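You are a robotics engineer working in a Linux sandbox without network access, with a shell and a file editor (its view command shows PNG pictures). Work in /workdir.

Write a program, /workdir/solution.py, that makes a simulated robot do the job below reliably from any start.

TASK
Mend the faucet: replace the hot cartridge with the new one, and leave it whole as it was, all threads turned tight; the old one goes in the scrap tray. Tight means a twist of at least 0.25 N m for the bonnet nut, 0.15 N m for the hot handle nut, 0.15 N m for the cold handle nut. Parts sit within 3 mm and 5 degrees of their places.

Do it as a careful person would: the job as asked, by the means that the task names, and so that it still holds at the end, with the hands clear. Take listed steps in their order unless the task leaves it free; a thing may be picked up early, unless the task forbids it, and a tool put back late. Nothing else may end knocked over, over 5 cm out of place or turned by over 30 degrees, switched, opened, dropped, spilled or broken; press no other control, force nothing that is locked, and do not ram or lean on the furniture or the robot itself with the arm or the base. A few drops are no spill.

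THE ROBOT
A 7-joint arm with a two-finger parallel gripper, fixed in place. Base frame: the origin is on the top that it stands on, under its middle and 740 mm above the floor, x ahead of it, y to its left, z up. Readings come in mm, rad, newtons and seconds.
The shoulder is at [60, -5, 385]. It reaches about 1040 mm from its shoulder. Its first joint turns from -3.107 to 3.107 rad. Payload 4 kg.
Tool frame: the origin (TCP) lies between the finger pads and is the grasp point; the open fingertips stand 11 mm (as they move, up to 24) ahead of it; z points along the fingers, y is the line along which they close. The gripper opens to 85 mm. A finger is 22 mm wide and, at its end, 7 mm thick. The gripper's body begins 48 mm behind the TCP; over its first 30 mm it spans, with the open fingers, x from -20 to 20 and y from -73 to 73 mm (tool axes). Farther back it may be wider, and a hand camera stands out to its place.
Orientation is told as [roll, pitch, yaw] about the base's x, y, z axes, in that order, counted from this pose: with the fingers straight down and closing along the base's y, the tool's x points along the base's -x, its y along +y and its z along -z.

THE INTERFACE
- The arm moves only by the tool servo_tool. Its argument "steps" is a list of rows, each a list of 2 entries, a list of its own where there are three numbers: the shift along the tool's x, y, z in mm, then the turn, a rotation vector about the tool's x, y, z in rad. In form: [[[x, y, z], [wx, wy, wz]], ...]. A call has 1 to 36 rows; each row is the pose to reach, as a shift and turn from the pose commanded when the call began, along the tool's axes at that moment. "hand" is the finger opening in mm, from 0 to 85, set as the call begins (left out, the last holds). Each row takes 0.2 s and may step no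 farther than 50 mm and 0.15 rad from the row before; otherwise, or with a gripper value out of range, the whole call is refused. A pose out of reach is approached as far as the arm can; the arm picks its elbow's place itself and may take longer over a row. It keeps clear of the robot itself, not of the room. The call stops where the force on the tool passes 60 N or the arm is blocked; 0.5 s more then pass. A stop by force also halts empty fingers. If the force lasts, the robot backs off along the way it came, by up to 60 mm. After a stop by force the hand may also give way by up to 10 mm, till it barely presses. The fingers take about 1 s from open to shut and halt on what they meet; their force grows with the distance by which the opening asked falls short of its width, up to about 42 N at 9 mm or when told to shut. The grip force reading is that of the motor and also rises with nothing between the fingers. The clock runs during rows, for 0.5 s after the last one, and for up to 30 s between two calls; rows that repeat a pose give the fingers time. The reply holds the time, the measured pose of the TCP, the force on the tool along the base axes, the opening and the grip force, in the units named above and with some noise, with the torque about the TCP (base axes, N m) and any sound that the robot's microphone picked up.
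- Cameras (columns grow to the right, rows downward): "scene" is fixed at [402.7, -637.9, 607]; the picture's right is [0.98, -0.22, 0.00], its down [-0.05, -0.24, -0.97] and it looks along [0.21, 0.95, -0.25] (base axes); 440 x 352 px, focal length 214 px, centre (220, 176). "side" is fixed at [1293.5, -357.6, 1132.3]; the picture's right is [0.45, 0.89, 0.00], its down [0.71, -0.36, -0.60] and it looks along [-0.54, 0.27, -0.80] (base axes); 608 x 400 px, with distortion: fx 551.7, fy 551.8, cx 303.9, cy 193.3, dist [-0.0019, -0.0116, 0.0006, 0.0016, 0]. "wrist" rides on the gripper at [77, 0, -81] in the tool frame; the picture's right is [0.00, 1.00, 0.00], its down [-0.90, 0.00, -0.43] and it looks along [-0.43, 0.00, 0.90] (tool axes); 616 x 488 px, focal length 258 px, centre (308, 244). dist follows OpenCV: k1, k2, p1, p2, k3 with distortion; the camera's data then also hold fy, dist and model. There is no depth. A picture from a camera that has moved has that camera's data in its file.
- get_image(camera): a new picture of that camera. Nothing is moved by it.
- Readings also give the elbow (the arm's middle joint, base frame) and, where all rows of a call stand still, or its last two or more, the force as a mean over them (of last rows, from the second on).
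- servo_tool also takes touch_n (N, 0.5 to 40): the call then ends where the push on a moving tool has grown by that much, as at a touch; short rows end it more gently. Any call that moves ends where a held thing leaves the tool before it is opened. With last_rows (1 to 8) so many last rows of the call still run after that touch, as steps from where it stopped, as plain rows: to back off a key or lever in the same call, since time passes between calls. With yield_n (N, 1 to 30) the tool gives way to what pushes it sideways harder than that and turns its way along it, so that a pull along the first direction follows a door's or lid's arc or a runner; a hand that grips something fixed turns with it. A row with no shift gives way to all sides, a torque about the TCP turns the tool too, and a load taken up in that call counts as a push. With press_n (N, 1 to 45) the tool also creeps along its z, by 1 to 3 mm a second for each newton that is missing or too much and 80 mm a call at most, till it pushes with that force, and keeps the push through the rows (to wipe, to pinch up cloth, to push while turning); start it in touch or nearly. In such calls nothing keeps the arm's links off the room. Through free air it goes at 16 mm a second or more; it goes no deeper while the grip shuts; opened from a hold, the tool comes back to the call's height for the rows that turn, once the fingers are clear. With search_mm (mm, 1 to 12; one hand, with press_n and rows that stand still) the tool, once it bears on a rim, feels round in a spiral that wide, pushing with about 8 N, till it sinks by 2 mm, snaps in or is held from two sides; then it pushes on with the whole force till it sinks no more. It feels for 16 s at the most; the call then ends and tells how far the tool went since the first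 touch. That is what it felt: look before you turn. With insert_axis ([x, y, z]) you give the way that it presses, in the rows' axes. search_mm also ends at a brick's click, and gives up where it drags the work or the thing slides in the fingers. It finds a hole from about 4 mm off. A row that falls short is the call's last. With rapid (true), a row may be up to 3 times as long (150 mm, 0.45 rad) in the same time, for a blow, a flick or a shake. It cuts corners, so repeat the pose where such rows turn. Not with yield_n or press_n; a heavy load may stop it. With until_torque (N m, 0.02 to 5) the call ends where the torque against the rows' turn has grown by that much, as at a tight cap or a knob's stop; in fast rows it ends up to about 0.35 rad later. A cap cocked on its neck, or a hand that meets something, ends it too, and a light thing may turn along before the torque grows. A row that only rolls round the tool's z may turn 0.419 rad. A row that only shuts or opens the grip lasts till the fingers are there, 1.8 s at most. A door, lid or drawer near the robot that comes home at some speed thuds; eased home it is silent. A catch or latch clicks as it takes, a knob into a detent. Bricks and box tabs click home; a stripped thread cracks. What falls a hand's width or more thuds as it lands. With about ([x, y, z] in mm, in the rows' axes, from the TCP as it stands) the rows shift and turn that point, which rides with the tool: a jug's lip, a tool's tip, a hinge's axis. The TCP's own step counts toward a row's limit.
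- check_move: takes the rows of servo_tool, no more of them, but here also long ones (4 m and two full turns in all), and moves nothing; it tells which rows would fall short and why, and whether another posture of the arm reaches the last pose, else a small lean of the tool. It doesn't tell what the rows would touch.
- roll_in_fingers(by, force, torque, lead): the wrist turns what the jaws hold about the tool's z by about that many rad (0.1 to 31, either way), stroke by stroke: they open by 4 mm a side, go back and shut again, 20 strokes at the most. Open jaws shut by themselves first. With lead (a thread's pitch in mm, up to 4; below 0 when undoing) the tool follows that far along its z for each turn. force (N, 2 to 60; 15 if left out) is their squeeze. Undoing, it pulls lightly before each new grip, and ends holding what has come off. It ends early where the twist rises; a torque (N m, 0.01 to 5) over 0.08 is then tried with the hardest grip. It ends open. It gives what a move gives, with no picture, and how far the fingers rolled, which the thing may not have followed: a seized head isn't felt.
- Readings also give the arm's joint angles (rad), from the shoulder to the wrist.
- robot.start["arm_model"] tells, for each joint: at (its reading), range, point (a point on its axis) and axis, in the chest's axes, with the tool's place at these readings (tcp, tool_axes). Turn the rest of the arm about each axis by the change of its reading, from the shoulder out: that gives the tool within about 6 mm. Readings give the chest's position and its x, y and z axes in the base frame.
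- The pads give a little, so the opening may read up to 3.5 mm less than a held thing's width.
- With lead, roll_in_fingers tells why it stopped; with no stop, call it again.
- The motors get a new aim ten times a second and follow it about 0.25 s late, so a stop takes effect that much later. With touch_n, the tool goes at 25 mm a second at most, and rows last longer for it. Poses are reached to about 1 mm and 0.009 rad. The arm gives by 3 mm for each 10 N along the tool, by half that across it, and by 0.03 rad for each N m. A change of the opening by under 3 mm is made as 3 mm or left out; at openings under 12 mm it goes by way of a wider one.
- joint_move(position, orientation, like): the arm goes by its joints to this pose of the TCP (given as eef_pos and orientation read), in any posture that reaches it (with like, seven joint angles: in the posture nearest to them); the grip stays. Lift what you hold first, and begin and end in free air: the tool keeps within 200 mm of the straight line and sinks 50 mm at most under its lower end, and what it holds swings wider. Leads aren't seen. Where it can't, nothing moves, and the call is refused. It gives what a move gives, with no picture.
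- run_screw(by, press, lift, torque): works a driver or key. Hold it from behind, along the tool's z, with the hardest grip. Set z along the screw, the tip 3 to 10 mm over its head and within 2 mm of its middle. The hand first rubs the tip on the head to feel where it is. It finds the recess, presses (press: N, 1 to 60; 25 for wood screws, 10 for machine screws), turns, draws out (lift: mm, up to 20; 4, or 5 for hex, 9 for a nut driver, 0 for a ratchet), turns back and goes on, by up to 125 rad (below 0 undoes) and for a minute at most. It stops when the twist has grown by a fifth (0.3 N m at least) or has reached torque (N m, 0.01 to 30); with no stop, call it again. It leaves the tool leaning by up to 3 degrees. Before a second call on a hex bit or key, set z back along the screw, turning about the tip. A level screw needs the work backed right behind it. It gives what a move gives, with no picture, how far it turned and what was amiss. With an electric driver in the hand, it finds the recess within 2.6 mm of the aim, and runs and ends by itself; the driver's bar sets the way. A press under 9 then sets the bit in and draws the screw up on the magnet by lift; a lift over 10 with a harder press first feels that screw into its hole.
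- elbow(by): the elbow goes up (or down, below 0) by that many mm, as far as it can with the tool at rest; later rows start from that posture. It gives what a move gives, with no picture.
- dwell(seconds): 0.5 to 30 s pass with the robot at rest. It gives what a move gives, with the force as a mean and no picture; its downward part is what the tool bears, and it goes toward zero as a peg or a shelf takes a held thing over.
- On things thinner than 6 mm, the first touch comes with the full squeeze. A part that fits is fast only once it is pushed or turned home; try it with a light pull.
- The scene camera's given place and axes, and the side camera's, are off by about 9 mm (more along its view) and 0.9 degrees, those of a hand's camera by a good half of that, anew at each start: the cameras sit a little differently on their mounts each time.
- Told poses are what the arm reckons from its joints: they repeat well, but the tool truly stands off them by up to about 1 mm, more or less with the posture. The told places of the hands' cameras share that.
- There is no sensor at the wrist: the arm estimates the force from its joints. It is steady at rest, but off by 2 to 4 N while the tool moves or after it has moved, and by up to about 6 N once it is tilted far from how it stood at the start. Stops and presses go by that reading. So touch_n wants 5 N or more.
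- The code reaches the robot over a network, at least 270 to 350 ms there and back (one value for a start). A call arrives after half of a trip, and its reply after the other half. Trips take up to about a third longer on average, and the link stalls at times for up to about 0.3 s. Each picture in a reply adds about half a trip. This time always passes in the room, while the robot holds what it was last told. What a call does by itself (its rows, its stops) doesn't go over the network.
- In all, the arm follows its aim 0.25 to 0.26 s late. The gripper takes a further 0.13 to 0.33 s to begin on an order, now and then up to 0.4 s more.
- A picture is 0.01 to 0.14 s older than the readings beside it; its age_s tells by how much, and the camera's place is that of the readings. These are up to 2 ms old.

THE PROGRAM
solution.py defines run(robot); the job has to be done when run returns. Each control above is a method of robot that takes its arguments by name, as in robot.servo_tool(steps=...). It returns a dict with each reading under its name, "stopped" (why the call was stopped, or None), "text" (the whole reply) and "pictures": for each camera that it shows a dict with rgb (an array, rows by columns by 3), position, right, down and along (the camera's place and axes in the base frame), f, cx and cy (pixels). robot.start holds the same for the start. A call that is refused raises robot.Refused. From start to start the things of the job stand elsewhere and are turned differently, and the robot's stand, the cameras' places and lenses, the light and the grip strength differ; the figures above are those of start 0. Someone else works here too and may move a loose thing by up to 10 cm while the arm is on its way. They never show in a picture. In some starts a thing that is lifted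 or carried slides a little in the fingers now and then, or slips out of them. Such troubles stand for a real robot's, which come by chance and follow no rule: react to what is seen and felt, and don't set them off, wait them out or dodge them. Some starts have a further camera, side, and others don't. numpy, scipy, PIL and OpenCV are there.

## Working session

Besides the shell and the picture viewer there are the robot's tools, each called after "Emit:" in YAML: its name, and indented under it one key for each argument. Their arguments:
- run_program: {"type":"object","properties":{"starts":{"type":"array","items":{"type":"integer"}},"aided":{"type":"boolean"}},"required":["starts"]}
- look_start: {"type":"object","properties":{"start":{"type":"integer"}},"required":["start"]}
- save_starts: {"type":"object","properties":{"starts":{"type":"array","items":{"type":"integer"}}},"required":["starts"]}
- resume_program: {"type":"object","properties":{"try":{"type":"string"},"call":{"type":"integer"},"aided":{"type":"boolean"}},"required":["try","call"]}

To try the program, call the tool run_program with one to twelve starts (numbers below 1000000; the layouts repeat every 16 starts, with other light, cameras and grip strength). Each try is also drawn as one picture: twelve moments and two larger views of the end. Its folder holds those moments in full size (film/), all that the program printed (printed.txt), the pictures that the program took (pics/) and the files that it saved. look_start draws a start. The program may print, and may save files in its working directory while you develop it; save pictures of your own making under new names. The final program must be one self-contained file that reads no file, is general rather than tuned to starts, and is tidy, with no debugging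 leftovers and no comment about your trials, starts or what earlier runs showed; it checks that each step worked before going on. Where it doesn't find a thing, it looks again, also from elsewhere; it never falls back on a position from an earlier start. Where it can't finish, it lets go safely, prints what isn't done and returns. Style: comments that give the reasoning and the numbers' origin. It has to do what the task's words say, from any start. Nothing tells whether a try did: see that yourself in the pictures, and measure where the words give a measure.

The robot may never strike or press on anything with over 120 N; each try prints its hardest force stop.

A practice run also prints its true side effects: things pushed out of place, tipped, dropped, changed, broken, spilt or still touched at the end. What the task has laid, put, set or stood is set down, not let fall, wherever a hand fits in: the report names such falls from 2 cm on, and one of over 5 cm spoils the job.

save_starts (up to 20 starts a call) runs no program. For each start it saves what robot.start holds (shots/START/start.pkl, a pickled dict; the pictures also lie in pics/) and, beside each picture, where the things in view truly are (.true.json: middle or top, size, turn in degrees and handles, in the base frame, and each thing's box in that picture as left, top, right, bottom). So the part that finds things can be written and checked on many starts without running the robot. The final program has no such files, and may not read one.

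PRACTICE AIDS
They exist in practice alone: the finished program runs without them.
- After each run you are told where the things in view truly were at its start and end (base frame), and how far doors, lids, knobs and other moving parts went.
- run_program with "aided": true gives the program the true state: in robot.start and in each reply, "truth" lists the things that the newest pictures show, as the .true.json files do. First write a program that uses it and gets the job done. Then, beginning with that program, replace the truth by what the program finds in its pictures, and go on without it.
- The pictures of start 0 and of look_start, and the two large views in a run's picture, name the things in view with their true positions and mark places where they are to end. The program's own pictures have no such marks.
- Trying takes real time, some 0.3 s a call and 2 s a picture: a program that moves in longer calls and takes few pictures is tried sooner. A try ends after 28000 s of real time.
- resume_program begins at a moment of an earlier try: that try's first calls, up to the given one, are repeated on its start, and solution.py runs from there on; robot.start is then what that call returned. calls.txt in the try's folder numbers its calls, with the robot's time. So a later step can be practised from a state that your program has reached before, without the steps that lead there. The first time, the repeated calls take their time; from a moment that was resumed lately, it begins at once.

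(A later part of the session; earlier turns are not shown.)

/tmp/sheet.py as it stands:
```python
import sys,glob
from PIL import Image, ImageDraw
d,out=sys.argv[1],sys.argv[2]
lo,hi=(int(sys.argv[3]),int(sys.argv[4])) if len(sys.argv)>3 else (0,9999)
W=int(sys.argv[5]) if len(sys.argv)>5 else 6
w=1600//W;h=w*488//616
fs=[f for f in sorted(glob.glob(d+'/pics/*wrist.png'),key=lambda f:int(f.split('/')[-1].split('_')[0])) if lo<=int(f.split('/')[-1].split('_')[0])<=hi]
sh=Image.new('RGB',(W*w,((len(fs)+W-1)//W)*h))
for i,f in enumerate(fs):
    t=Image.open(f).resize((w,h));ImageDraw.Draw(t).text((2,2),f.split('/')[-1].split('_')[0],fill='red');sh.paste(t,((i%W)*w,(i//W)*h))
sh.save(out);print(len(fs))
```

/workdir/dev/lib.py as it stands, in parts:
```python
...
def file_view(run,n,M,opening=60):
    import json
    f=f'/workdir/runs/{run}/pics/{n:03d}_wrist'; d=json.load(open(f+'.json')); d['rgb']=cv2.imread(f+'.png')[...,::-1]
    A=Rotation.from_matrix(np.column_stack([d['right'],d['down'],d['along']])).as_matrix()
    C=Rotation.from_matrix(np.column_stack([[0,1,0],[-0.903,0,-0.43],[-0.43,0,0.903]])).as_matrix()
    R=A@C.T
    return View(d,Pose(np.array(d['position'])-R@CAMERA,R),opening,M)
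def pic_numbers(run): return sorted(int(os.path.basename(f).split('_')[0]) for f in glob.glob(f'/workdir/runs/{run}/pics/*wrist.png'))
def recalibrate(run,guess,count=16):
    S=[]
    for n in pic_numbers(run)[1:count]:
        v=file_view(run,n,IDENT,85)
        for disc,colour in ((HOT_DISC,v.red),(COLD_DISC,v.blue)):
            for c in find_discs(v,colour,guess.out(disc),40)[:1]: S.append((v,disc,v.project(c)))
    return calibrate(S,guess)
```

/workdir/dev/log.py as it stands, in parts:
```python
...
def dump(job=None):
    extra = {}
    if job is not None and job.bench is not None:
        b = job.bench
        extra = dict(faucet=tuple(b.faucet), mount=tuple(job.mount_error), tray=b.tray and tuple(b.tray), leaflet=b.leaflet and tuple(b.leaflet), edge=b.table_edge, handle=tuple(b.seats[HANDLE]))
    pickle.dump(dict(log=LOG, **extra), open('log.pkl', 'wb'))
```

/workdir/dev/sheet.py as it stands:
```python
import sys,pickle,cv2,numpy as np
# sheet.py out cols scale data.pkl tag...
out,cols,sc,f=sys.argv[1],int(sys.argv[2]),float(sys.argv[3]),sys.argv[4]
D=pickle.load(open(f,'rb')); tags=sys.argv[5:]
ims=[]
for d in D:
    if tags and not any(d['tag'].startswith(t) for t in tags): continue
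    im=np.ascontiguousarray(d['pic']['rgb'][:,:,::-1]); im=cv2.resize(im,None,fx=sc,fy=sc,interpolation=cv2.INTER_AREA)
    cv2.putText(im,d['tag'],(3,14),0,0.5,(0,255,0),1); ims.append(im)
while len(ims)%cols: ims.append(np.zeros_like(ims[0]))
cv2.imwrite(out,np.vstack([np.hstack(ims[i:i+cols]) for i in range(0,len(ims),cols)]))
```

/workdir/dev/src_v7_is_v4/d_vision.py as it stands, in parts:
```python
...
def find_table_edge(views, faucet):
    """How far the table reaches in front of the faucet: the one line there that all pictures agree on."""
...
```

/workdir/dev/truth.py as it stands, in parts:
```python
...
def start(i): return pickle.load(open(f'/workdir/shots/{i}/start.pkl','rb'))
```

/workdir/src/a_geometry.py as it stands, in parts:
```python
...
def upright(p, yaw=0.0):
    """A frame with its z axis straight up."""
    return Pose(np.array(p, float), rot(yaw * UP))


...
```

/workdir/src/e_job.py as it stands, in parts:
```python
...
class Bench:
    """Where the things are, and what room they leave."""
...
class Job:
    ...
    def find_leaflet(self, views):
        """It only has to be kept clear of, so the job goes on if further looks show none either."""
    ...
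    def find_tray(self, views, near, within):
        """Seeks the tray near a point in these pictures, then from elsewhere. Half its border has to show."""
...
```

```bash
cd /workdir && sed -n 481,961p src/e_job.py
```

```text
        bench.table_edge = find_table_edge(views, bench.faucet)
        self.find_leaflet(views)
        self.find_tray(views, bench.faucet.out([150, 50, 0]), 450)
        if not self.find_in(views, NEW, []):
            self.search(NEW, bench.faucet.out([250, 0, 0]))

    def find_leaflet(self, views):
        """It only has to be kept clear of, so the job goes on if further looks show none either."""
        faucet = self.bench.faucet
        closer = ([self.look_from(hand_over(faucet.out([x, 120, 0]), HIGH))] for x in (200, -50))
        for leaflet, score in (find_leaflet(pictures, faucet) for pictures in chain([views], closer)):
            if score > 0.3:
                self.bench.leaflet = leaflet
                return

    def find_tray(self, views, near, within):
        """Seeks the tray near a point in these pictures, then from elsewhere. Half its border has to show."""
        lookouts = [self.bench.faucet.out([x, y, 0]) for x in (450, 150, -200) for y in (0, 200)]
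        while True:
            tray, score = find_tray(views, near, within)
            if score > 0.5:
                self.bench.tray = tray
                return
            if not lookouts:
                raise Failure("the scrap tray was not found")
            near, within = lookouts.pop(0), 250
            views = [self.look_from(hand_over(near, HIGH))]

    def examine(self, part, guess):
        """Looks closely at a place from three sides, and notes the part's place if it is there."""
        bench, middle = self.bench, guess.out(part.middle)
        bench.places[part] = guess
        views = self.look_round(middle, 175)
        del bench.places[part]
        fit = bench.fit_on_valve(views, part) if bench.on_valve(guess) else bench.fit_at(views, part, middle)
        if fit.score < HINT:
            return False
        fit = bench.loosen(views, part, fit)
        # What is half hidden can only give half the evidence.
        if fit.score < EVIDENCE * min(part.size, 28) * np.clip(fit.shown / 0.7, 0.5, 1) or fit.agreement < MATCH:
            return False
        # On the valve the stem hides the hole's edge, but what has dropped back over the stem has not turned over.
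        overturned = part.spoke and not bench.on_valve(fit.place) and shows_underside(views, fit.place)
        bench.places[part] = fit.place @ Pose(2 * part.middle, rot([np.pi, 0, 0])) if overturned else fit.place
        # It may have pushed others aside.
        for other in bench.neighbours(part):
            fit = bench.refit(views, other)
            if fit.agreement > 1.4 * MATCH and fit.shown > 0.5:
                bench.places[other] = fit.place
        return True

    def find_in(self, views, part, tried):
        """Examines the two likeliest places of the part in these pictures, apart from those tried before."""
        def new(point):
            return all(np.linalg.norm(point - other) > 30 for other in tried)

        bench = self.bench
        fits = [bench.fit_at(views, part, point) for point in list(filter(new, bench.suspects(views, part)))[:5]]
        for fit in sorted(fits + [bench.fit_on_valve(views, part)], key=lambda fit: -fit.score)[:2]:
            if fit.score > HINT and new(fit.place.out(part.middle)):
                if self.examine(part, fit.place):
                    return True
                tried.append(fit.place.out(part.middle))
        return False

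    def search(self, part, near):
        """Looks for a lost part round this point, then over the rest of the table."""
        bench, tried = self.bench, []
        bench.places.pop(part, None)
        grid = bench.faucet.out(list(product(np.arange(-300, 601, 200), (bench.table_edge + 60, 90, 250), [0])))
        room = np.min([solid.distance(grid) for solid in bench.solids() + [STAND_ZONE] if solid.top > 100], axis=0)
        grid = grid[(np.linalg.norm(grid, axis=1) < 900) & (room > 30)]
        for centre in [near * [1, 1, 0], *sorted(grid, key=lambda point: np.linalg.norm(point - near))]:
            views = self.look_round(centre, 290)
            if views and self.find_in(views, part, tried):
                return
        raise Failure(f"the {part.name} was not found")

    def relocate(self, part):
        """Looks closely at the part's noted place, and searches if it is not there."""
        place = self.bench.places[part]
        if not self.examine(part, place):
            self.search(part, place.out(part.middle))

    def track(self, part):
        """Notes where the part is now; True if one picture from here showed it within 20 mm of its noted place."""
        place, fit = self.bench.places[part], self.bench.refit([self.look()], part)
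        if fit.shown < 0.3:
            return True
        if fit.agreement > MATCH:
            self.bench.places[part] = fit.place
        else:
            self.search(part, place.out(part.middle))
        return fit.agreement > MATCH

    # -- taking and leaving

    def hover(self, pose, grip):
        """Opens the fingers and brings them just short of the part."""
        self.arm.grip(grip.opening)
        self.travel(pulled_into_reach(pose.backed(grip.way_in)))

    def go_round(self, pose, grip):
        """From above the part to the pose, with the open fingers round it."""
        self.arm.settle(pulled_into_reach(pose.backed(grip.way_in - 4)))
        if self.arm.feel(pose, 8, 4):
            raise Mishap("the fingers met something on their way to it")

    def close_on(self, width):
        """Shuts the fingers; the opening tells whether they have the part. The pads give by up to 3.5 mm."""
        self.arm.grip(0)
        if abs(self.arm.opening - width) > 5:
            raise Mishap(f"the fingers closed to {self.arm.opening:.0f} mm, not to {width:.0f}")

    def carry(self, grip, rest):
        """From here on the part rides with the hand."""
        self.grip, self.rest, self.arm.loaded = grip, rest, True
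        del self.bench.places[grip.part]

    def let_go(self, place):
        """Leaves the held part at this place, and draws the fingers off it."""
        grip, self.grip, self.arm.loaded = self.grip, None, False
        self.bench.places[grip.part] = place
        self.arm.grip(grip.opening)
        self.back_off(grip.way_in)

    def back_off(self, distance):
        goal = pulled_into_reach(self.arm.aim.backed(distance))
        self.arm.line(goal, 10)
        if np.linalg.norm(self.arm.pose.p - goal.p) > 2:
            self.arm.settle(goal)

    def rake(self, part):
        """Draws a part some way out of its corner with the fingertips."""
        place = self.bench.places[part]
        for pose, stroke, gain, opening in self.bench.ways_to_rake(part, place):
            if self.manages(pose):
                self.arm.grip(opening)
                self.travel(pose.raised(40))
                self.arm.feel(pose.raised(-1), 8)
                self.arm.grip(0)
                self.arm.feel(self.arm.aim.shifted(stroke), 20, 4)
                self.arm.grip(opening)
                self.bench.places[part] = place.shifted(gain)
                return self.back_off(30)
        raise Failure(f"the hand cannot get at the {part.name}")

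    def make_room(self, part):
        """Moves the nearest neighbour that can be gripped, or else the part itself."""
        for other in self.bench.neighbours(part):
            if other is not OLD and any(self.bench.plans(other, self.bench.places[other])):
                self.take(other)
                return self.park()
        self.rake(part)

    def plans(self, part):
        return (plan for plan in self.bench.plans(part, self.bench.places[part]) if self.manages(plan.pose, plan.grip))

    def approach(self, part, suits):
        """Comes to rest just over the part, wherever it has got to, and returns the plan for taking it.

        That is the first plan that suits, or else the first of all. A loose part can be moved by someone else
        while the hand is on its way, so it is looked at once more from there.
        """
        places, plan = self.bench.places, True
        for _ in range(10):
            self.part = part
            # A fallen part is taken at a lean, from where the camera sees it too flatly to place it.
            if places[part].tilt > STANDING or not plan:
                self.relocate(part)
            plan = next(chain(filter(suits, self.plans(part)), self.plans(part)), None)
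            if plan is None:
                self.make_room(part)
                continue
            self.hover(plan.pose, plan.grip)
            if self.bench.on_valve(places[part]) or places[part].tilt > STANDING:
                return plan
            before = places[part].out(part.points)
            if self.track(part) and np.linalg.norm(places[part].out(part.points) - before, axis=1).max() < 5:
                return plan._replace(pose=places[part] @ plan.grip.held.inverse())
        raise Mishap("it was never where it had been seen")

    def take(self, part, suits=bool):
        """Picks the part up as it lies; True if it is then held upright and squarely."""
        place = self.bench.places[part]
        if self.bench.on_valve(place) and part.lead:
            self.unscrew(part)
            self.lift_off()
            return True
        plan = self.approach(part, suits)
        self.go_round(plan.pose, plan.grip)
        self.close_on(plan.grip.width)
        # The pads have brought the part to their middle; a picture tells where it sits along them.
        tool, place = self.arm.pose, self.bench.places[part]
        place = place.shifted(-tool.into(place.out(part.middle))[1] * tool.R[:, 1])
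        if not self.bench.on_valve(place) and place.tilt < STANDING:
            free = freedoms([2 * np.cross(tool.R[:, 1], UP)], [0.08 * UP] if part.spoke else [])
            fit = refine([self.look()], part, place, free)
            place = fit.place if fit.agreement > MATCH else place
        self.carry(plan.grip._replace(held=tool.inverse() @ place), rot(swing(place.axis, plan.rest[:, 2])) @ place.R)
        self.lift_off()
        return plan.direct and place.tilt < STANDING

    def lift_off(self):
        """Raises the held part clear of where it sat."""
        start, place = self.arm.aim, self.arm.aim @ self.grip.held
        if not self.bench.on_valve(place):
            return self.arm.glide(self.bench.way_out(start, self.grip))
        # Carefully at first: the cartridge's seals hold it for 15 mm, and a cover has little play on the stem.
        rise = max(self.entry(self.grip.part) + 14 - place.p[2], 0)
        if not self.arm.shove(min(rise, 18), 45):
            self.let_go(place)
            raise Mishap("it sticks on the valve")
        self.arm.line(leaned_into_reach(start.raised(rise)), 8)

    @staticmethod
    def entry(part):
        """The height that its foot passes as it leaves the valve: the stem's top, or the bore's."""
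        return STEM_TOP if part in COVERS else BORE_TOP

    def set_down(self, pose):
        """Lowers the held part until it bears, however it sits in the fingers, and lets go."""
        self.travel(pulled_into_reach(pose.raised(SLIDE + 5)))
        self.arm.settle(pulled_into_reach(pose.raised(SLIDE)))
        if not self.arm.feel(leaned_into_reach(pose.raised(-16))):
            raise Mishap("it did not come to rest where it should")
        self.let_go((self.arm.pose @ self.grip.held).raised(pose.p[2] - self.arm.pose.p[2]))

    def first_manageable(self, poses, grip):
        return next((pose for pose in islice(poses, 60) if self.manages(pose, grip)), None)

    def park(self):
        """Sets the held part down on the table, turned as planned or else as it is, and notes its place."""
        part = self.grip.part
        for rest in (self.rest, (self.arm.aim @ self.grip.held).R):
            pose = self.first_manageable(self.bench.parkings(self.grip, rest, self.arm.aim.p), self.grip)
            if pose:
                self.set_down(pose)
                # What was set down at a lean may tip or roll, and the camera sees it too flatly from there.
                return self.track(part) if pose.axis[2] < -0.98 else self.relocate(part)
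        raise Failure(f"there is no room on the table for the {part.name}")

    # -- the threads

    def on_thread(self, part, place, roll):
        """The tool's pose on a threaded part with the wrist at this roll, and the grip."""
        return grip_on(part, place, facing(place.p, roll))

    def regrip(self, part, roll, raised):
        """Lets the threaded part be, rolls the wrist back and grips it again."""
        self.arm.grip(part.width + 9)
        self.arm.stroke(self.arm.roll - roll)
        self.arm.settle(self.on_thread(part, self.bench.seats[part].raised(raised), roll)[0])
        self.close_on(part.width)

    def unscrew(self, part):
        """Turns until the thread is run out and a light pull lifts the part."""
        seat = self.bench.seats[part]
        pose, grip = self.on_thread(part, seat, -STROKE_ROLL)
        self.hover(pose.raised(self.bench.places[part].p[2] - seat.p[2]), grip)
        self.go_round(pose, grip)
        self.close_on(part.width)
        for turned in 2 * STROKE_ROLL * np.arange(1, 12):
            self.arm.stroke(-2 * STROKE_ROLL, part.lead)
            raised, pose = part.lead * min(turned / TURN, THREAD_TURNS), self.arm.aim
            if turned > THREAD_TURNS * TURN:
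                if not self.arm.feel(leaned_into_reach(pose.raised(6)), 8, 1.5):
                    place = seat.raised(raised).spun(turned, seat.p)
                    return self.carry(grip._replace(held=pose.inverse() @ place), place.R)
                self.arm.line(pose)
            self.regrip(part, -STROKE_ROLL, raised)
        raise Failure(f"the {part.name} does not come off")

    def screw_on(self, part):
        """Quick strokes to just short of the seat; the rest is left to the twist."""
        left = (THREAD_TURNS - 0.15) * TURN
        while True:
            angle = min(self.arm.roll + STROKE_ROLL, left)
            self.arm.stroke(angle, part.lead)
            left -= angle
            if left < 0.01:
                return
            self.regrip(part, STROKE_ROLL, part.lead * left / TURN)

    def twist_home(self, part, place, angle):
        """Tightens until the nut has twice stood 1.6 times the task's twist; 1.2 times if the pads slip."""
        stood = 0
        for margin in (1.6, 1.6, 1.6, 1.2, 1.2, 1.2):
            pose, grip = self.on_thread(part, place, 1.0)
            self.arm.grip(part.width + 9)
            self.arm.stroke(self.arm.roll - 1.0)
            self.arm.settle(pose)
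            stood += self.arm.twist(angle, margin * part.tight, part.lead)
            if stood == 2:
                break
        self.back_off(grip.way_in)
        if stood < 2:
            raise Mishap("it did not get tight")

    # -- putting on

    def check_grip(self):
        """A slide along the pads shows as a shift up or down the picture; a still part's fit keeps to 0.4 mm."""
        view, place = self.look(), self.arm.pose @ self.grip.held
        fit = refine([view], self.grip.part, place, freedoms([4 * view.tool.R[:, 0]]))
        if fit.agreement < MATCH or np.linalg.norm(fit.place.p - place.p) > 1.2:
            raise Mishap("it has slid in the fingers")

    def put_on(self, part):
        """Lowers the held part over the stem, or into the valve, until it bears."""
        place = self.bench.seats[part].raised(part.lead * THREAD_TURNS)
        rise = self.entry(part) - place.p[2]
        self.travel(leaned_into_reach(self.bench.stances(self.grip, place)[0][0].raised(rise + SLIDE)))
        self.check_grip()
        pose, _ = self.bench.stances(self.grip, place)[0]
        self.arm.settle(leaned_into_reach(pose.raised(rise + 6)))
        # The cartridge bears on its seals 15 mm before it is home.
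        early = 18 if part is NEW else 2
        for _ in range(4):
            self.arm.feel(leaned_into_reach(pose.raised(-6)), 6, 2.5)
            if self.arm.pose.p[2] < pose.p[2] + early:
                return
            # The fits are under 1 mm, so it may have caught on an edge: feel round for the hole, then centre again.
            self.arm.find_hole()
            self.arm.follow([leaned_into_reach(pose.raised(self.arm.pose.p[2] - pose.p[2] + 1.5))])
        if self.arm.pose.p[2] > pose.p[2] + early + 4:
            raise Mishap("it did not go on")

    def check_stem(self):
        """Touches the stem with the shut fingers; their height then tells whether the cartridge is home."""
        self.arm.grip(0)
        self.arm.feel(leaned_into_reach(self.arm.aim.backed(-35)))
        top = self.arm.pose.out([0, 0, tip_lead(0)])[2]
        self.back_off(20)
        if abs(top - STEM_TOP) > 2.5:
            raise Mishap(f"its stem ends {top - STEM_TOP:.1f} mm from where it should")

    def check_seat(self, part):
        """The part is on the stem, so one picture tells its height."""
        seat = self.bench.seats[part]
        fit = self.bench.identify([self.look()], part, [seat])
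        if fit.agreement < MATCH or abs(fit.place.p[2] - seat.p[2]) > 2.5 or abs(wrap(fit.place.yaw - seat.yaw)) > 0.06:
            raise Mishap("it does not sit in its place")

    # -- the steps

    def take_off(self, part):
        """Brings a cover from the faucet to the table, unless it has fallen there."""
        while self.bench.places[part].out(part.points)[:, 2].min() > TRAY_RIM:
            self.take(part)
            self.park()

    def scrap(self, part):
        """Sets the part down in the tray, with a grip that reaches there."""
        bench = self.bench
        if not bench.in_tray(part):
            self.take(part, lambda plan: self.first_manageable(bench.tray_stances(plan.grip, plan.rest), plan.grip))
            self.set_down(self.over_tray())
            self.track(part)
        if not bench.in_tray(part):
            raise Mishap("it did not stay in the tray")

    def over_tray(self):
        """Carries the part to the tray, wherever that has got to, and returns the pose that sets it down there."""
        bench, before = self.bench, None
        for _ in range(5):
            pose = self.first_manageable(bench.tray_stances(self.grip, self.rest), self.grip)
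            if pose is None:
                raise Mishap("this grip does not reach into the tray")
            if before and np.linalg.norm(bench.tray.p - before.p) < 8:
                return pose
            before = bench.tray
            self.find_tray([self.look_from(pulled_into_reach(pose.raised(70)))], before.p, 130)
        raise Mishap("the tray was not where it had been seen")

    def take_squarely(self, part):
        """A part that has fallen or stands in a corner is first set up on a free spot."""
        def turns(rest):
            return abs(rest[2, 2] - place.R[2, 2]) > 0.5

        def suits(plan):
            parkings = self.bench.parkings(plan.grip, plan.rest, plan.pose.p)
            return not turns(plan.rest) or self.first_manageable(parkings, plan.grip)

        for _ in range(10):
            place = self.bench.places[part]
            if self.take(part, suits):
                return
            if not turns(self.rest):
                self.bench.bad_spots.append(self.arm.aim.p)
            self.park()
        raise Failure(f"the {part.name} could not be set upright")

    def fit(self, part):
        """Puts a part on the valve, screws or presses it home, and checks that it is there."""
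        self.take_squarely(part)
        self.put_on(part)
        if part.lead:
            self.grip, self.arm.loaded = None, False
            self.bench.places[part] = self.bench.seats[part]
            self.screw_on(part)
            self.twist_home(part, self.bench.seats[part], 4.0)
        else:
            if part is NEW:
                self.arm.shove(-30, 35)
            self.let_go(self.bench.seats[part])
        if part is NEW:
            self.check_stem()
        else:
            self.check_seat(part)

    def check_cold(self):
        """The cold nut was not undone, but it has to be tight as well."""
        place = self.bench.faucet @ upright([VALVE_SPACING, 0, NUT.seat])
        pose, grip = self.on_thread(NUT, place, 1.0)
        self.hover(pose, grip)
        self.go_round(pose, grip)
        self.twist_home(NUT, place, 0.4)

    def free_hand(self):
        """Parks what is still held and backs away from what is not; True if a part was parked."""
        self.arm.loaded = bool(self.grip) and self.arm.opening > 3
        if self.arm.loaded:
            self.lift_off()
            self.park()
            return True
        self.grip = None
        self.arm.grip(min(self.arm.opening + 20, 85))
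        self.back_off(45)
        return False

    def persist(self, name, step, *parts):
        """Runs a step; after a mishap it frees the hand, finds the step's part again and starts over."""
        self.part = parts[0] if parts else None
        for attempt in range(12):
            try:
                if attempt:
                    # A part that has fallen needs a moment to come to rest.
                    self.arm.wait(2)
                    near = self.arm.pose.p
                    if not self.free_hand() and self.part:
                        self.search(self.part, near)
                return step(*parts)
            except Mishap as mishap:
                print(f"While {name}: {mishap}.")
        raise Failure("twelve attempts went wrong")

    def steps(self):
        """The job: what each step is called, the step, and its part."""
        return ([("finding the things", self.survey)]
                + [(f"taking off the {part.name}", self.take_off, part) for part in COVERS]
                + [("scrapping the old cartridge", self.scrap, OLD)]
                + [(f"fitting the {part.name}", self.fit, part) for part in (NEW,) + COVERS[::-1]]
                + [("checking the cold handle nut", self.check_cold)])

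    def stand_clear(self):
        """Leaves the hand empty and high. What cannot be parked is lowered until it bears before it is let go."""
        with suppress(Exception):
            if self.grip:
                self.free_hand()
        self.arm.loaded = False
        if self.grip:
            self.arm.feel(self.arm.aim.raised(-self.arm.aim.p[2]))
        self.arm.grip(min(self.arm.opening + 20, 85))
        back = pulled_into_reach(self.arm.aim.backed(40))
        high = pulled_into_reach(back.raised(max(HIGH - back.p[2], 0)))
        self.arm.follow(straight(self.arm.aim, back, 10) + straight(back, high, 20))


def run(robot):
    """Does the job, or as much of it as can be done, and leaves the hand clear."""
    job = Job(robot)
    to_do = job.steps()
    try:
        while to_do:
            job.persist(*to_do[0])
            to_do.pop(0)
        print("The faucet is mended.")
    except Exception as problem:  # whatever it was, the hand still has to let go safely
        print(f"Stopped: {problem}. Not done: {', '.join(name for name, *_ in to_do)}.")
    job.stand_clear()
```

```bash
cd /workdir && cat dev/log.py dev/dev.py dev/mk.sh dev/t0.py dev/t12.py dev/state5006.py dev/tail.py; cat runs/059_start6017/printed.txt; sed -n 170,230p runs/059_start6017/calls.txt
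```

```text
# ---- dev logging
import pickle, inspect
LOG = []
class Logged:
    def __init__(self, robot):
        self._r = robot; self.start = robot.start; self.Refused = robot.Refused; self.truth = robot.start.get('truth'); self.n = 0
    def __getattr__(self, name):
        f = getattr(self._r, name)
        def call(**k):
            r = f(**k); self.n += 1
            if r.get('truth') is not None: self.truth = r['truth']
            st = [s.function for s in inspect.stack(0)[1:9]]
            e = {a: b for a, b in r.items() if a != 'pictures'}
            e.update(n=self.n, call=name, stack=st, args={a: b for a, b in k.items() if a != 'steps'}, rows=len(k.get('steps', [])), tag=TAG[0])
            if r.get('pictures', {}).get('wrist'):
                p = dict(r['pictures']['wrist']); p['png'] = cv2.imencode('.png', p.pop('rgb'))[1]; e['pic'] = p
            LOG.append(e)
            return r
        return call
TAG = ['']
def dump(job=None):
    extra = {}
    if job is not None and job.bench is not None:
        b = job.bench
        extra = dict(faucet=tuple(b.faucet), mount=tuple(job.mount_error), tray=b.tray and tuple(b.tray), leaflet=b.leaflet and tuple(b.leaflet), edge=b.table_edge, handle=tuple(b.seats[HANDLE]))
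    pickle.dump(dict(log=LOG, **extra), open('log.pkl', 'wb'))
NAMES={NUT:'hot handle nut',HANDLE:'cross handle',BELL:'trim bell',BONNET:'bonnet nut',OLD:'hot cartridge',NEW:'new cartridge'}
import time as _time
VERBOSE=False
def r1(x): return np.round(np.asarray(x,float),1).tolist()
LAST=[None]
_refine=refine
def refine(views,part,*a,**k):
    LAST[0]=_refine(views,part,*a,**k); return LAST[0]
class LogBench(Bench):
    def identify(self,views,part,guesses):
        LAST[0]=fit=super().identify(views,part,guesses)
        if fit.place: LOG[-1].setdefault('fits',[]).append((part.name,len(views),tuple(fit.place),*fit[1:]))
        self.last=fit
        return fit
    def loosen(self,*a):
        self.loose=super().loosen(*a); return self.loose
Bench=LogBench
class Dev(Job):
    def __init__(self,robot):
        super().__init__(robot); JOB.append(self)
    def truth(self,part,near):
        c=[t for t in self.arm.robot.truth or [] if t['name']==NAMES[part]]
        return min(c,key=lambda t:np.linalg.norm(np.array(t['centre'])-near)) if c else None
    def say(self,tag,part,place,always=False,extra=''):
        mid=place.out(part.middle); t=self.truth(part,mid); tilt=round(np.degrees(place.tilt))
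        LOG[-1].setdefault('notes',[]).append((tag,part.name,tuple(place),extra))
        if t is None:
            if always: print(' ',self.arm.robot.n,tag,part.name,np.round(mid).tolist(),'t',tilt,extra)
        elif always or VERBOSE or np.linalg.norm(t['centre']-mid)>2.5 or abs(t['tilt']-tilt)>3:
            print(' ',self.arm.robot.n,tag,part.name,'off',np.round(t['centre']-mid).tolist(),'t',t['tilt'],'vs',tilt,extra)
    def look(self):
        v=super().look()
        LOG[-1].update(places={p.name:tuple(x) for p,x in self.bench.places.items()} if self.bench else {},
                       grip=(self.grip.part.name,tuple(self.grip.held),self.grip.width) if self.grip else None)
        return v
    def look_round(self,point,distance):
        views=super().look_round(point,distance); LOG[-1]['round']=(self.lost.name,point,distance); return views
    lost=NEW
    def search(self,part,near):
        self.lost=part; super().search(part,near)
    def track(self,part):
        n=self.arm.robot.n; ok=super().track(part); f=self.bench.last
        if ok: self.say('track',part,self.bench.places[part],f.agreement<0.33,f'{f.agreement:.2f} shown {f.shown:.2f}')
        else: print(' ',n+1,'TRACK LOST',part.name,[round(float(x),2) for x in LOG[n]['fits'][0][3:]])
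        return ok
    def examine(self,part,guess):
        self.lost=part; self.bench.loose=None; ok=super().examine(part,guess); f=self.bench.loose or self.bench.last
        self.say('examine' if ok else 'EXAMINE NO',part,self.bench.places.get(part,f.place or guess),not ok or f.agreement<0.33,f'{f.agreement:.2f} {f.score:.0f}')
        return ok
    def put_on(self,part):
        super().put_on(part)
        gap=(self.arm.pose@self.grip.held).p[2]-part.seat-part.lead*4-15*(part is NEW)
        if abs(gap)>2: print(' ',self.arm.robot.n,'on',part.name,round(gap,1))
    def check_grip(self):
        try: super().check_grip()
        finally:
            place=self.arm.pose@self.grip.held; d=(LAST[0].place.p-place.p)@self.arm.pose.R[:,0]
            self.say('in hand',self.grip.part,place,abs(d)>0.7 or LAST[0].agreement<0.3,f'moved {d:.1f} {LAST[0].agreement:.2f}')
    def persist(self,*a):
        try: return super().persist(*a)
        except Failure: raise
        except Exception:
            import traceback; traceback.print_exc(); raise
    def rake(self,part):
        place=self.bench.places[part]; t=self.truth(part,place.p); super().rake(part)
        if t:
            g=self.bench.places[part].p-place.p; u=self.truth(part,place.p); d=np.array(u['centre'])-t['centre'] if u else np.zeros(3)
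            print(' ',self.arm.robot.n,'rake',part.name,t['tilt'],'want',round(np.linalg.norm(g)),'gain',round(d@unit(g)),'of',round(np.linalg.norm(d)))
    def make_room(self,part):
        print(' ',self.arm.robot.n,'make room',part.name,np.round(self.bench.faucet.into(self.bench.places[part].out(part.middle))).tolist()); super().make_room(part)
    def park(self):
        t0=(self.arm.aim@self.grip.held).tilt
        if t0>0.2: print(' ',self.arm.robot.n,'park',self.grip.part.name,round(np.degrees(t0)),'->',round(np.degrees(Pose(0,self.rest).tilt)))
        super().park()
JOB=[]; _run=run; Job=Dev
def run(robot):
    try: _run(Logged(robot))
    finally:
        print('calls',JOB[-1].arm.robot.n,'cpu',round(_time.process_time())); dump(JOB[-1])
#!/bin/sh
cd /workdir && cat src/*.py dev/log.py dev/dev.py dev/$1.py > solution.py && python3 -m py_compile solution.py && echo built $1

STATE={'faucet': [[399.52215, -60.137459, 0.0], [[1.0, -0.00046, 0.0], [0.00046, 1.0, 0.0], [0.0, 0.0, 1.0]]], 'mount': [[-4.198834, -4.111741, 17.638269], [[0.999981, -0.000191, -0.006087], [0.000169, 0.999994, -0.0036], [0.006088, 0.003599, 0.999975]]], 'tray': [[793.499147, 101.931498, 0.0], [[-0.92388, -0.382683, 0.0], [0.382683, -0.92388, 0.0], [0.0, 0.0, 1.0]]], 'leaflet': [[410.416867, 168.867574, 0.0], [[0.946191, 0.323608, 0.0], [-0.323608, 0.946191, 0.0], [0.0, 0.0, 1.0]]], 'edge': -159.0, 'handle': [[399.52215, -60.137459, 114.0], [[0.999676, -0.025457, 0.0], [0.025457, 0.999676, 0.0], [0.0, 0.0, 1.0]]]}
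def restore(job,places):
    P=lambda k:Pose(*map(np.array,STATE[k]))
    job.mount_error=P('mount'); b=job.bench=Bench(P('faucet')); b.tray=P('tray'); b.leaflet=P('leaflet'); b.table_edge=STATE['edge']
    b.seats[HANDLE]=P('handle'); b.places=places; job.arm.shelf=wall_shelf(b.faucet); return b
class Resumed(Dev):
    def __init__(self,robot):
        super().__init__(robot)
        b=restore(self,{HANDLE:upright([312,68,0],np.radians(35)),NUT:upright([339,147,0]),OLD:upright([779,112,4])})
        b.places[NEW]=b.seats[NEW]; b.places[BONNET]=b.seats[BONNET]
    def first(self): 
        self.search(BELL,vec(350,50,0))
    def steps(self): return [('x',self.first)]+super().steps()[8:9]
Job=Resumed; VERBOSE=True
STATE={'faucet': [[399.52215, -60.137459, 0.0], [[1.0, -0.00046, 0.0], [0.00046, 1.0, 0.0], [0.0, 0.0, 1.0]]], 'mount': [[-4.198834, -4.111741, 17.638269], [[0.999981, -0.000191, -0.006087], [0.000169, 0.999994, -0.0036], [0.006088, 0.003599, 0.999975]]], 'tray': [[793.499147, 101.931498, 0.0], [[-0.92388, -0.382683, 0.0], [0.382683, -0.92388, 0.0], [0.0, 0.0, 1.0]]], 'leaflet': [[410.416867, 168.867574, 0.0], [[0.946191, 0.323608, 0.0], [-0.323608, 0.946191, 0.0], [0.0, 0.0, 1.0]]], 'edge': -159.0, 'handle': [[399.52215, -60.137459, 114.0], [[0.999676, -0.025457, 0.0], [0.025457, 0.999676, 0.0], [0.0, 0.0, 1.0]]]}
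def restore(job,places):
    P=lambda k:Pose(*map(np.array,STATE[k]))
    job.mount_error=P('mount'); b=job.bench=Bench(P('faucet')); b.tray=P('tray'); b.leaflet=P('leaflet'); b.table_edge=STATE['edge']
    b.seats[HANDLE]=P('handle'); b.places=places; job.arm.shelf=wall_shelf(b.faucet); return b
import sys,pickle,numpy as np
# tail.py run from to [truth name]
L=pickle.load(open(f'/workdir/runs/{sys.argv[1]}/log.pkl','rb'))['log']
a,b=int(sys.argv[2]),int(sys.argv[3]); name=sys.argv[4] if len(sys.argv)>4 else None
if a<0: a+=len(L)+1; b=len(L)
for e in L[a-1:b]:
    t=[(t['centre'],t['tilt'],t['yaw']) for t in e.get('truth') or [] if t['name']==name]
    if 'eef_pos' in e and len(t)>1: t=[min(t,key=lambda x:np.linalg.norm(np.array(x[0][:2])-e['eef_pos'][:2]))]
    st=[s for s in e['stack'] if s not in('servo','follow','glide','<lambda>','carry','picture')][:2]
    if 'eef_pos' in e: print(e['n'],e['time'],'/'.join(st),e['rows'],e['args'] or '',e['eef_pos'],'F',e['contact_force'],'Tz',e['wrist_torque'][2],'o',e['opening'],*t,(e['stopped'] or '')[:110],e.get('sound',''))
    else: print(e['n'],'pic',e['tag'],*t)
While taking off the trim bell: it slipped out of the fingers.
While taking off the bonnet nut: it slipped out of the fingers.
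While scrapping the old cartridge: the fingers closed to 0 mm, not to 13.
Stopped: the old cartridge was not found. Not done: scrapping the old cartridge, fitting the new cartridge, fitting the bonnet nut, fitting the trim bell, fitting the cross handle, fitting the handle nut, checking the cold handle nut.
170 348.1 s servo_tool
171 351.9 s servo_tool
172 353.1 s servo_tool
173 355.3 s servo_tool
174 359.4 s servo_tool
175 360.8 s servo_tool
176 364.8 s servo_tool
177 366.0 s servo_tool
178 367.7 s servo_tool
179 371.6 s servo_tool
180 373.1 s servo_tool
181 377.0 s servo_tool
182 378.3 s servo_tool
183 380.4 s servo_tool
184 384.3 s servo_tool
185 385.8 s servo_tool
186 389.7 s servo_tool
187 390.9 s servo_tool
188 393.6 s servo_tool
189 397.6 s servo_tool
190 399.8 s servo_tool
191 403.7 s servo_tool
192 405.0 s servo_tool
193 407.1 s servo_tool
194 411.0 s servo_tool
195 413.1 s servo_tool
196 414.3 s servo_tool
197 415.5 s servo_tool
198 416.8 s servo_tool
199 418.0 s servo_tool
200 419.5 s servo_tool
201 422.3 s dwell
202 423.6 s servo_tool
203 424.8 s servo_tool
204 426.0 s servo_tool
205 427.2 s servo_tool
206 428.5 s servo_tool
207 429.8 s servo_tool
208 431.8 s servo_tool
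209 434.2 s servo_tool
210 436.2 s servo_tool
211 438.3 s servo_tool
212 440.3 s servo_tool
213 441.9 s servo_tool
214 443.2 s servo_tool
215 444.4 s servo_tool
216 445.6 s servo_tool
217 448.2 s servo_tool
218 450.1 s servo_tool
219 451.7 s servo_tool
220 452.0 s get_image
221 454.3 s servo_tool
222 456.3 s servo_tool
223 458.4 s servo_tool
224 460.4 s servo_tool
225 461.7 s servo_tool
226 462.9 s servo_tool
227 466.6 s servo_tool
228 468.4 s servo_tool
229 471.2 s dwell
230 472.6 s servo_tool
```

```bash
cd /workdir && cat dev/lib.py; ls runs/059_start6017 runs/059_start6017/film; cat runs/059_start6022/printed.txt; cat /tmp/h5006.py
```

```text
import sys,pickle,glob,os
sys.path.insert(0,'/workdir/dev')
for _f in sorted(glob.glob('/workdir/src/*.py')): exec(compile(open(_f).read(),_f,'exec'))
IDENT=Pose(np.zeros(3),np.eye(3))
def load(run):
    d=pickle.load(open(f'/workdir/runs/{run}/log.pkl','rb')); last=None; out=[]
    M=Pose(*d['mount']) if 'mount' in d else IDENT
    for e in d['log']:
        if 'eef_pos' in e: last=e
        if 'pic' in e and last is not None:
            e['last']=last; out.append(e)
    return (Pose(*d['faucet']) if 'faucet' in d else None),M,out
def tool_of(e): return Pose(np.array(e['eef_pos'],float),Rotation.from_euler('xyz',e['orientation']).as_matrix()@FINGERS_DOWN)
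def view_of(e,M):
    p=dict(e['pic']); p['rgb']=cv2.imdecode(p['png'],1); return View(p,tool_of(e['last']),e['last']['opening'],M)
def bgr(v): return np.ascontiguousarray(v.rgb[...,::-1]).astype(np.uint8)
def draw(im,v,pts,c=(0,255,0),r=1,k=1):
    for u in v.project(np.reshape(pts,(-1,3))):
        if np.isfinite(u).all() and abs(u).max()<3000: cv2.circle(im,tuple(int(x*16) for x in (u+.5)*k-.5),int(r*16),c,-1,cv2.LINE_AA,4)
def sheet(ims,cols,out='/tmp/a.png',sc=1):
    ims=[cv2.resize(i,None,fx=sc,fy=sc,interpolation=cv2.INTER_AREA if sc<1 else cv2.INTER_CUBIC) for i in ims]
    while len(ims)%cols: ims.append(np.zeros_like(ims[0]))
    cv2.imwrite(out,np.vstack([np.hstack(ims[i:i+cols]) for i in range(0,len(ims),cols)]))
PARTS={p.name:p for p in (NUT,HANDLE,BELL,BONNET,OLD,NEW)}
TNAME={'handle nut':'hot handle nut','old cartridge':'hot cartridge'}
def crop(v,part,place,size=260,mm=None,pts=True,also=None):
    c=place.out([0,0,part.height/2]); u=v.project(c); mm=mm or max(part.height,2*part.radius)*1.25+14
    w=max(int(v.picture["f"]/v.camera.into(c)[2]*mm),8); k=size/w
    A=np.array([[k,0,size/2-k*u[0]],[0,k,size/2-k*u[1]]]); im=cv2.warpAffine(bgr(v),A,(size,size),flags=cv2.INTER_CUBIC)
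    for pl,col in ((also,(0,0,255)),(place if pts else None,(0,255,0))):
        if pl is None: continue
        for q in v.project(Sketch(v,part,pl).points)@A[:,:2].T+A[:,2]: cv2.circle(im,tuple(int(x*16) for x in q),14,col,-1,cv2.LINE_AA,4)
    return im
def truth_of(e,part,near):
    c=[t for t in e.get('truth') or [] if t['name']==TNAME.get(part.name,part.name)]
    return min(c,key=lambda t:np.linalg.norm(np.array(t['centre'])-near)) if c else None
def bench_of(run,e=None):
    d=pickle.load(open(f'/workdir/runs/{run}/log.pkl','rb')); b=Bench(Pose(*d['faucet']))
    b.tray=d['tray'] and Pose(*d['tray']); b.leaflet=d['leaflet'] and Pose(*d['leaflet']); b.table_edge=d['edge']
    b.seats[HANDLE]=b.places[HANDLE]=Pose(*d['handle'])
    if e is not None and e.get('places'): b.places={PARTS[k]:Pose(*v) for k,v in e['places'].items()}
    return b
def file_view(run,n,M,opening=60):
    import json
    f=f'/workdir/runs/{run}/pics/{n:03d}_wrist'; d=json.load(open(f+'.json')); d['rgb']=cv2.imread(f+'.png')[...,::-1]
    A=Rotation.from_matrix(np.column_stack([d['right'],d['down'],d['along']])).as_matrix()
    C=Rotation.from_matrix(np.column_stack([[0,1,0],[-0.903,0,-0.43],[-0.43,0,0.903]])).as_matrix()
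    R=A@C.T
    return View(d,Pose(np.array(d['position'])-R@CAMERA,R),opening,M)
def pic_numbers(run): return sorted(int(os.path.basename(f).split('_')[0]) for f in glob.glob(f'/workdir/runs/{run}/pics/*wrist.png'))
def recalibrate(run,guess,count=16):
    S=[]
    for n in pic_numbers(run)[1:count]:
        v=file_view(run,n,IDENT,85)
        for disc,colour in ((HOT_DISC,v.red),(COLD_DISC,v.blue)):
            for c in find_discs(v,colour,guess.out(disc),40)[:1]: S.append((v,disc,v.project(c)))
    return calibrate(S,guess)
runs/059_start6017:
calls.txt
film
film.png
pics
printed.txt
solution.py

runs/059_start6017/film:
00_0s.png
01_37s.png
02_83s.png
03_110s.png
04_156s.png
05_222s.png
06_309s.png
07_429s.png
08_592s.png
09_693s.png
10_817s.png
11_937s.png
While taking off the handle nut: it slipped out of the fingers.
While fitting the trim bell: it slipped out of the fingers.
Stopped: the hand cannot get at the trim bell. Not done: fitting the trim bell, fitting the cross handle, fitting the handle nut, checking the cold handle nut.
exec(open('/workdir/dev/lib.py').read())
run='054_start5006'
M,F=[Pose(*x) for x in pickle.load(open('/tmp/cal5006.pkl','rb'))]
b=Bench(F); e,l,t=pickle.load(open('/tmp/b5006.pkl','rb')); b.table_edge=e; b.leaflet=Pose(*l); b.tray=Pose(*t)
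del b.places[BELL]; b.places[NUT]=upright([339,147,0]); b.places[HANDLE]=upright([312,68,0],np.radians(35)); b.places[NEW]=upright([789,-155,0])
def show(t,f): print(t,None if f.place is None else (f.place.out(BELL.middle).round(1),f.place.axis.round(2)),round(f.score),round(f.agreement,2),round(f.shown,2), None if f.place is None else round(clearance(b.solids(BELL),[f.place],BELL.points),1))
def aim(vs):
    A=[];B=[]
    for v in vs:
        d=unit(v.tool.R@vec(-0.3,0,0.95)); P=np.eye(3)-np.outer(d,d); A.append(P);B.append(P@v.told.p)
    return np.linalg.solve(sum(A),sum(B))
```

```bash
cd /workdir && cat > solution.py <<'EOF'
def run(robot):
    print(robot.start['text'][:1500])
    for k in range(2):
        r=robot.get_image(camera='wrist')
        print([(t['name'],t['centre'],t['tilt']) for t in r.get('truth') or [] if t['name'] in('bonnet nut','hot cartridge')])
        r=robot.get_image(camera='scene')
        r=robot.dwell(seconds=2); print(r['eef_pos'],r['contact_force'],r['opening'])
EOF
```

```text
(no output)
```

Emit:
resume_program:
  try: "059_start6017"
  call: 200
  aided: true

```text
start 6017: the program ran to its end; ended at 427 s after 6 calls; force stops 0; side effects: faucet worn cartridge is still touched; picture: runs/060_start6017/film.png
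truly, at the start (base frame, mm): new cartridge middle [786.0, -204.0, 40.0], turned -87.0 degrees; trim bell middle [449.0, -110.0, 83.0], turned 0.0 degrees; cross handle middle [449.0, -110.0, 121.0], turned 0.0 degrees; trim bell middle [651.0, -110.0, 83.0], turned 0.0 degrees; cross handle middle [651.0, -110.0, 121.0], turned 0.0 degrees; hot handle nut middle [449.0, -110.0, 135.0], turned 0.0 degrees; cold handle nut middle [651.0, -110.0, 135.0], turned 0.0 degrees; scrap tray inside top [828.0, 33.0, 4.0], turned 7.0 degrees
truly, at the end (base frame, mm): new cartridge middle [786.0, -204.0, 40.0], turned -87.0 degrees; trim bell middle [611.0, 2.0, 24.0], turned 87.0 degrees; cross handle middle [303.0, -129.0, 7.0], turned 0.0 degrees; trim bell middle [651.0, -110.0, 83.0], turned 0.0 degrees; cross handle middle [651.0, -110.0, 121.0], turned 0.0 degrees; bonnet nut middle [449.0, -110.0, 84.0], turned 66.0 degrees; hot handle nut middle [318.0, -39.0, 7.0], turned -24.0 degrees; cold handle nut middle [651.0, -110.0, 135.0], turned 0.0 degrees; hot cartridge middle [449.0, -110.0, 96.0], turned 0.0 degrees; scrap tray inside top [828.0, 33.0, 4.0], turned 7.0 degrees; leaflet middle [468.0, 242.0, 133.0], turned 18.0 degrees; scrap tray middle [828.0, 33.0, 14.0], turned 7.0 degrees
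time: 419.5
eef_pos: [449.3, -110.6, 132.2]
orientation: [0.002, -0.007, -1.213]
contact_force: [-1.0, -0.3, 0.2]
wrist_torque: [-0.01, -0.16, 0.14]
opening: 27.5
grasp_force: 0.8
joint angles: [-0.674, 0.749, -0.579, 1.984, 0.71, 0.616, 1.545]
elbow: [278.1, -181.9, 695.9]
joints allow a turn about the tool's z of: [6.283, -1.92]
chest position: [0.0, 0.1, 385.1]
chest axes: [[1.0, 0.0, 0.0], [0.0, 1.0, 0.0], [0.0, 0.0, 1.0]]
stopped in row 2: the held thing left the tool; the commanded pose is now the measured one
[('bonnet nut', [449.0, -110.0, 84.0], 0), ('hot cartridge', [449.0, -110.0, 96.0], 0)]
[449.3, -110.7, 132.4] [-0.2, -0.4, 1.4] 12.8
[('bonnet nut', [449.0, -110.0, 84.0], 0), ('hot cartridge', [449.0, -110.0, 96.0], 0)]
[449.3, -110.7, 132.4] [-0.3, -0.2, 1.5] 12.8
```

```bash
cd /workdir && cat src/*.py > solution.py && cat > /tmp/c6022.py <<'EOF'
exec(open('/workdir/dev/lib.py').read())
run='059_start6022'
M,F,miss=recalibrate(run,upright([349,40,0]))
print(M.p,F.p,F.yaw,miss)
ns=pic_numbers(run); print(ns[:20], ns[-15:])
views=[file_view(run,n,M,85) for n in ns[2:5]]
b=Bench(F); b.table_edge=find_table_edge(views,F); b.leaflet,s=find_leaflet(views,F); print(b.table_edge,b.leaflet.p,np.degrees(b.leaflet.yaw),s)
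b.tray,s=find_tray(views,F.out([150,50,0]),450); print(b.tray.p,s)
pickle.dump((tuple(M),tuple(F),b.table_edge,tuple(b.leaflet),tuple(b.tray)),open('/tmp/b6022.pkl','wb'))
EOF
python3 /tmp/c6022.py; python3 /tmp/sheet.py runs/059_start6022 /tmp/s.png 425 450 3
```

```text
[-2.10741318  1.4503325   5.81598396] [348.66849459  39.90823705   0.        ] 0.0012082758391476279 0.12456779213430025
[0, 1, 5, 8, 10, 13, 15, 17, 20, 23, 25, 28, 30, 33, 35, 38, 90, 93, 95, 98] [413, 415, 417, 419, 421, 423, 426, 428, 430, 432, 434, 436, 438, 440, 443]
-160.0 [459.35305365 301.04216511   0.        ] 19.836273038084162 0.58705974
[709.60797132 149.08944188   0.        ] 0.9486373
9
```

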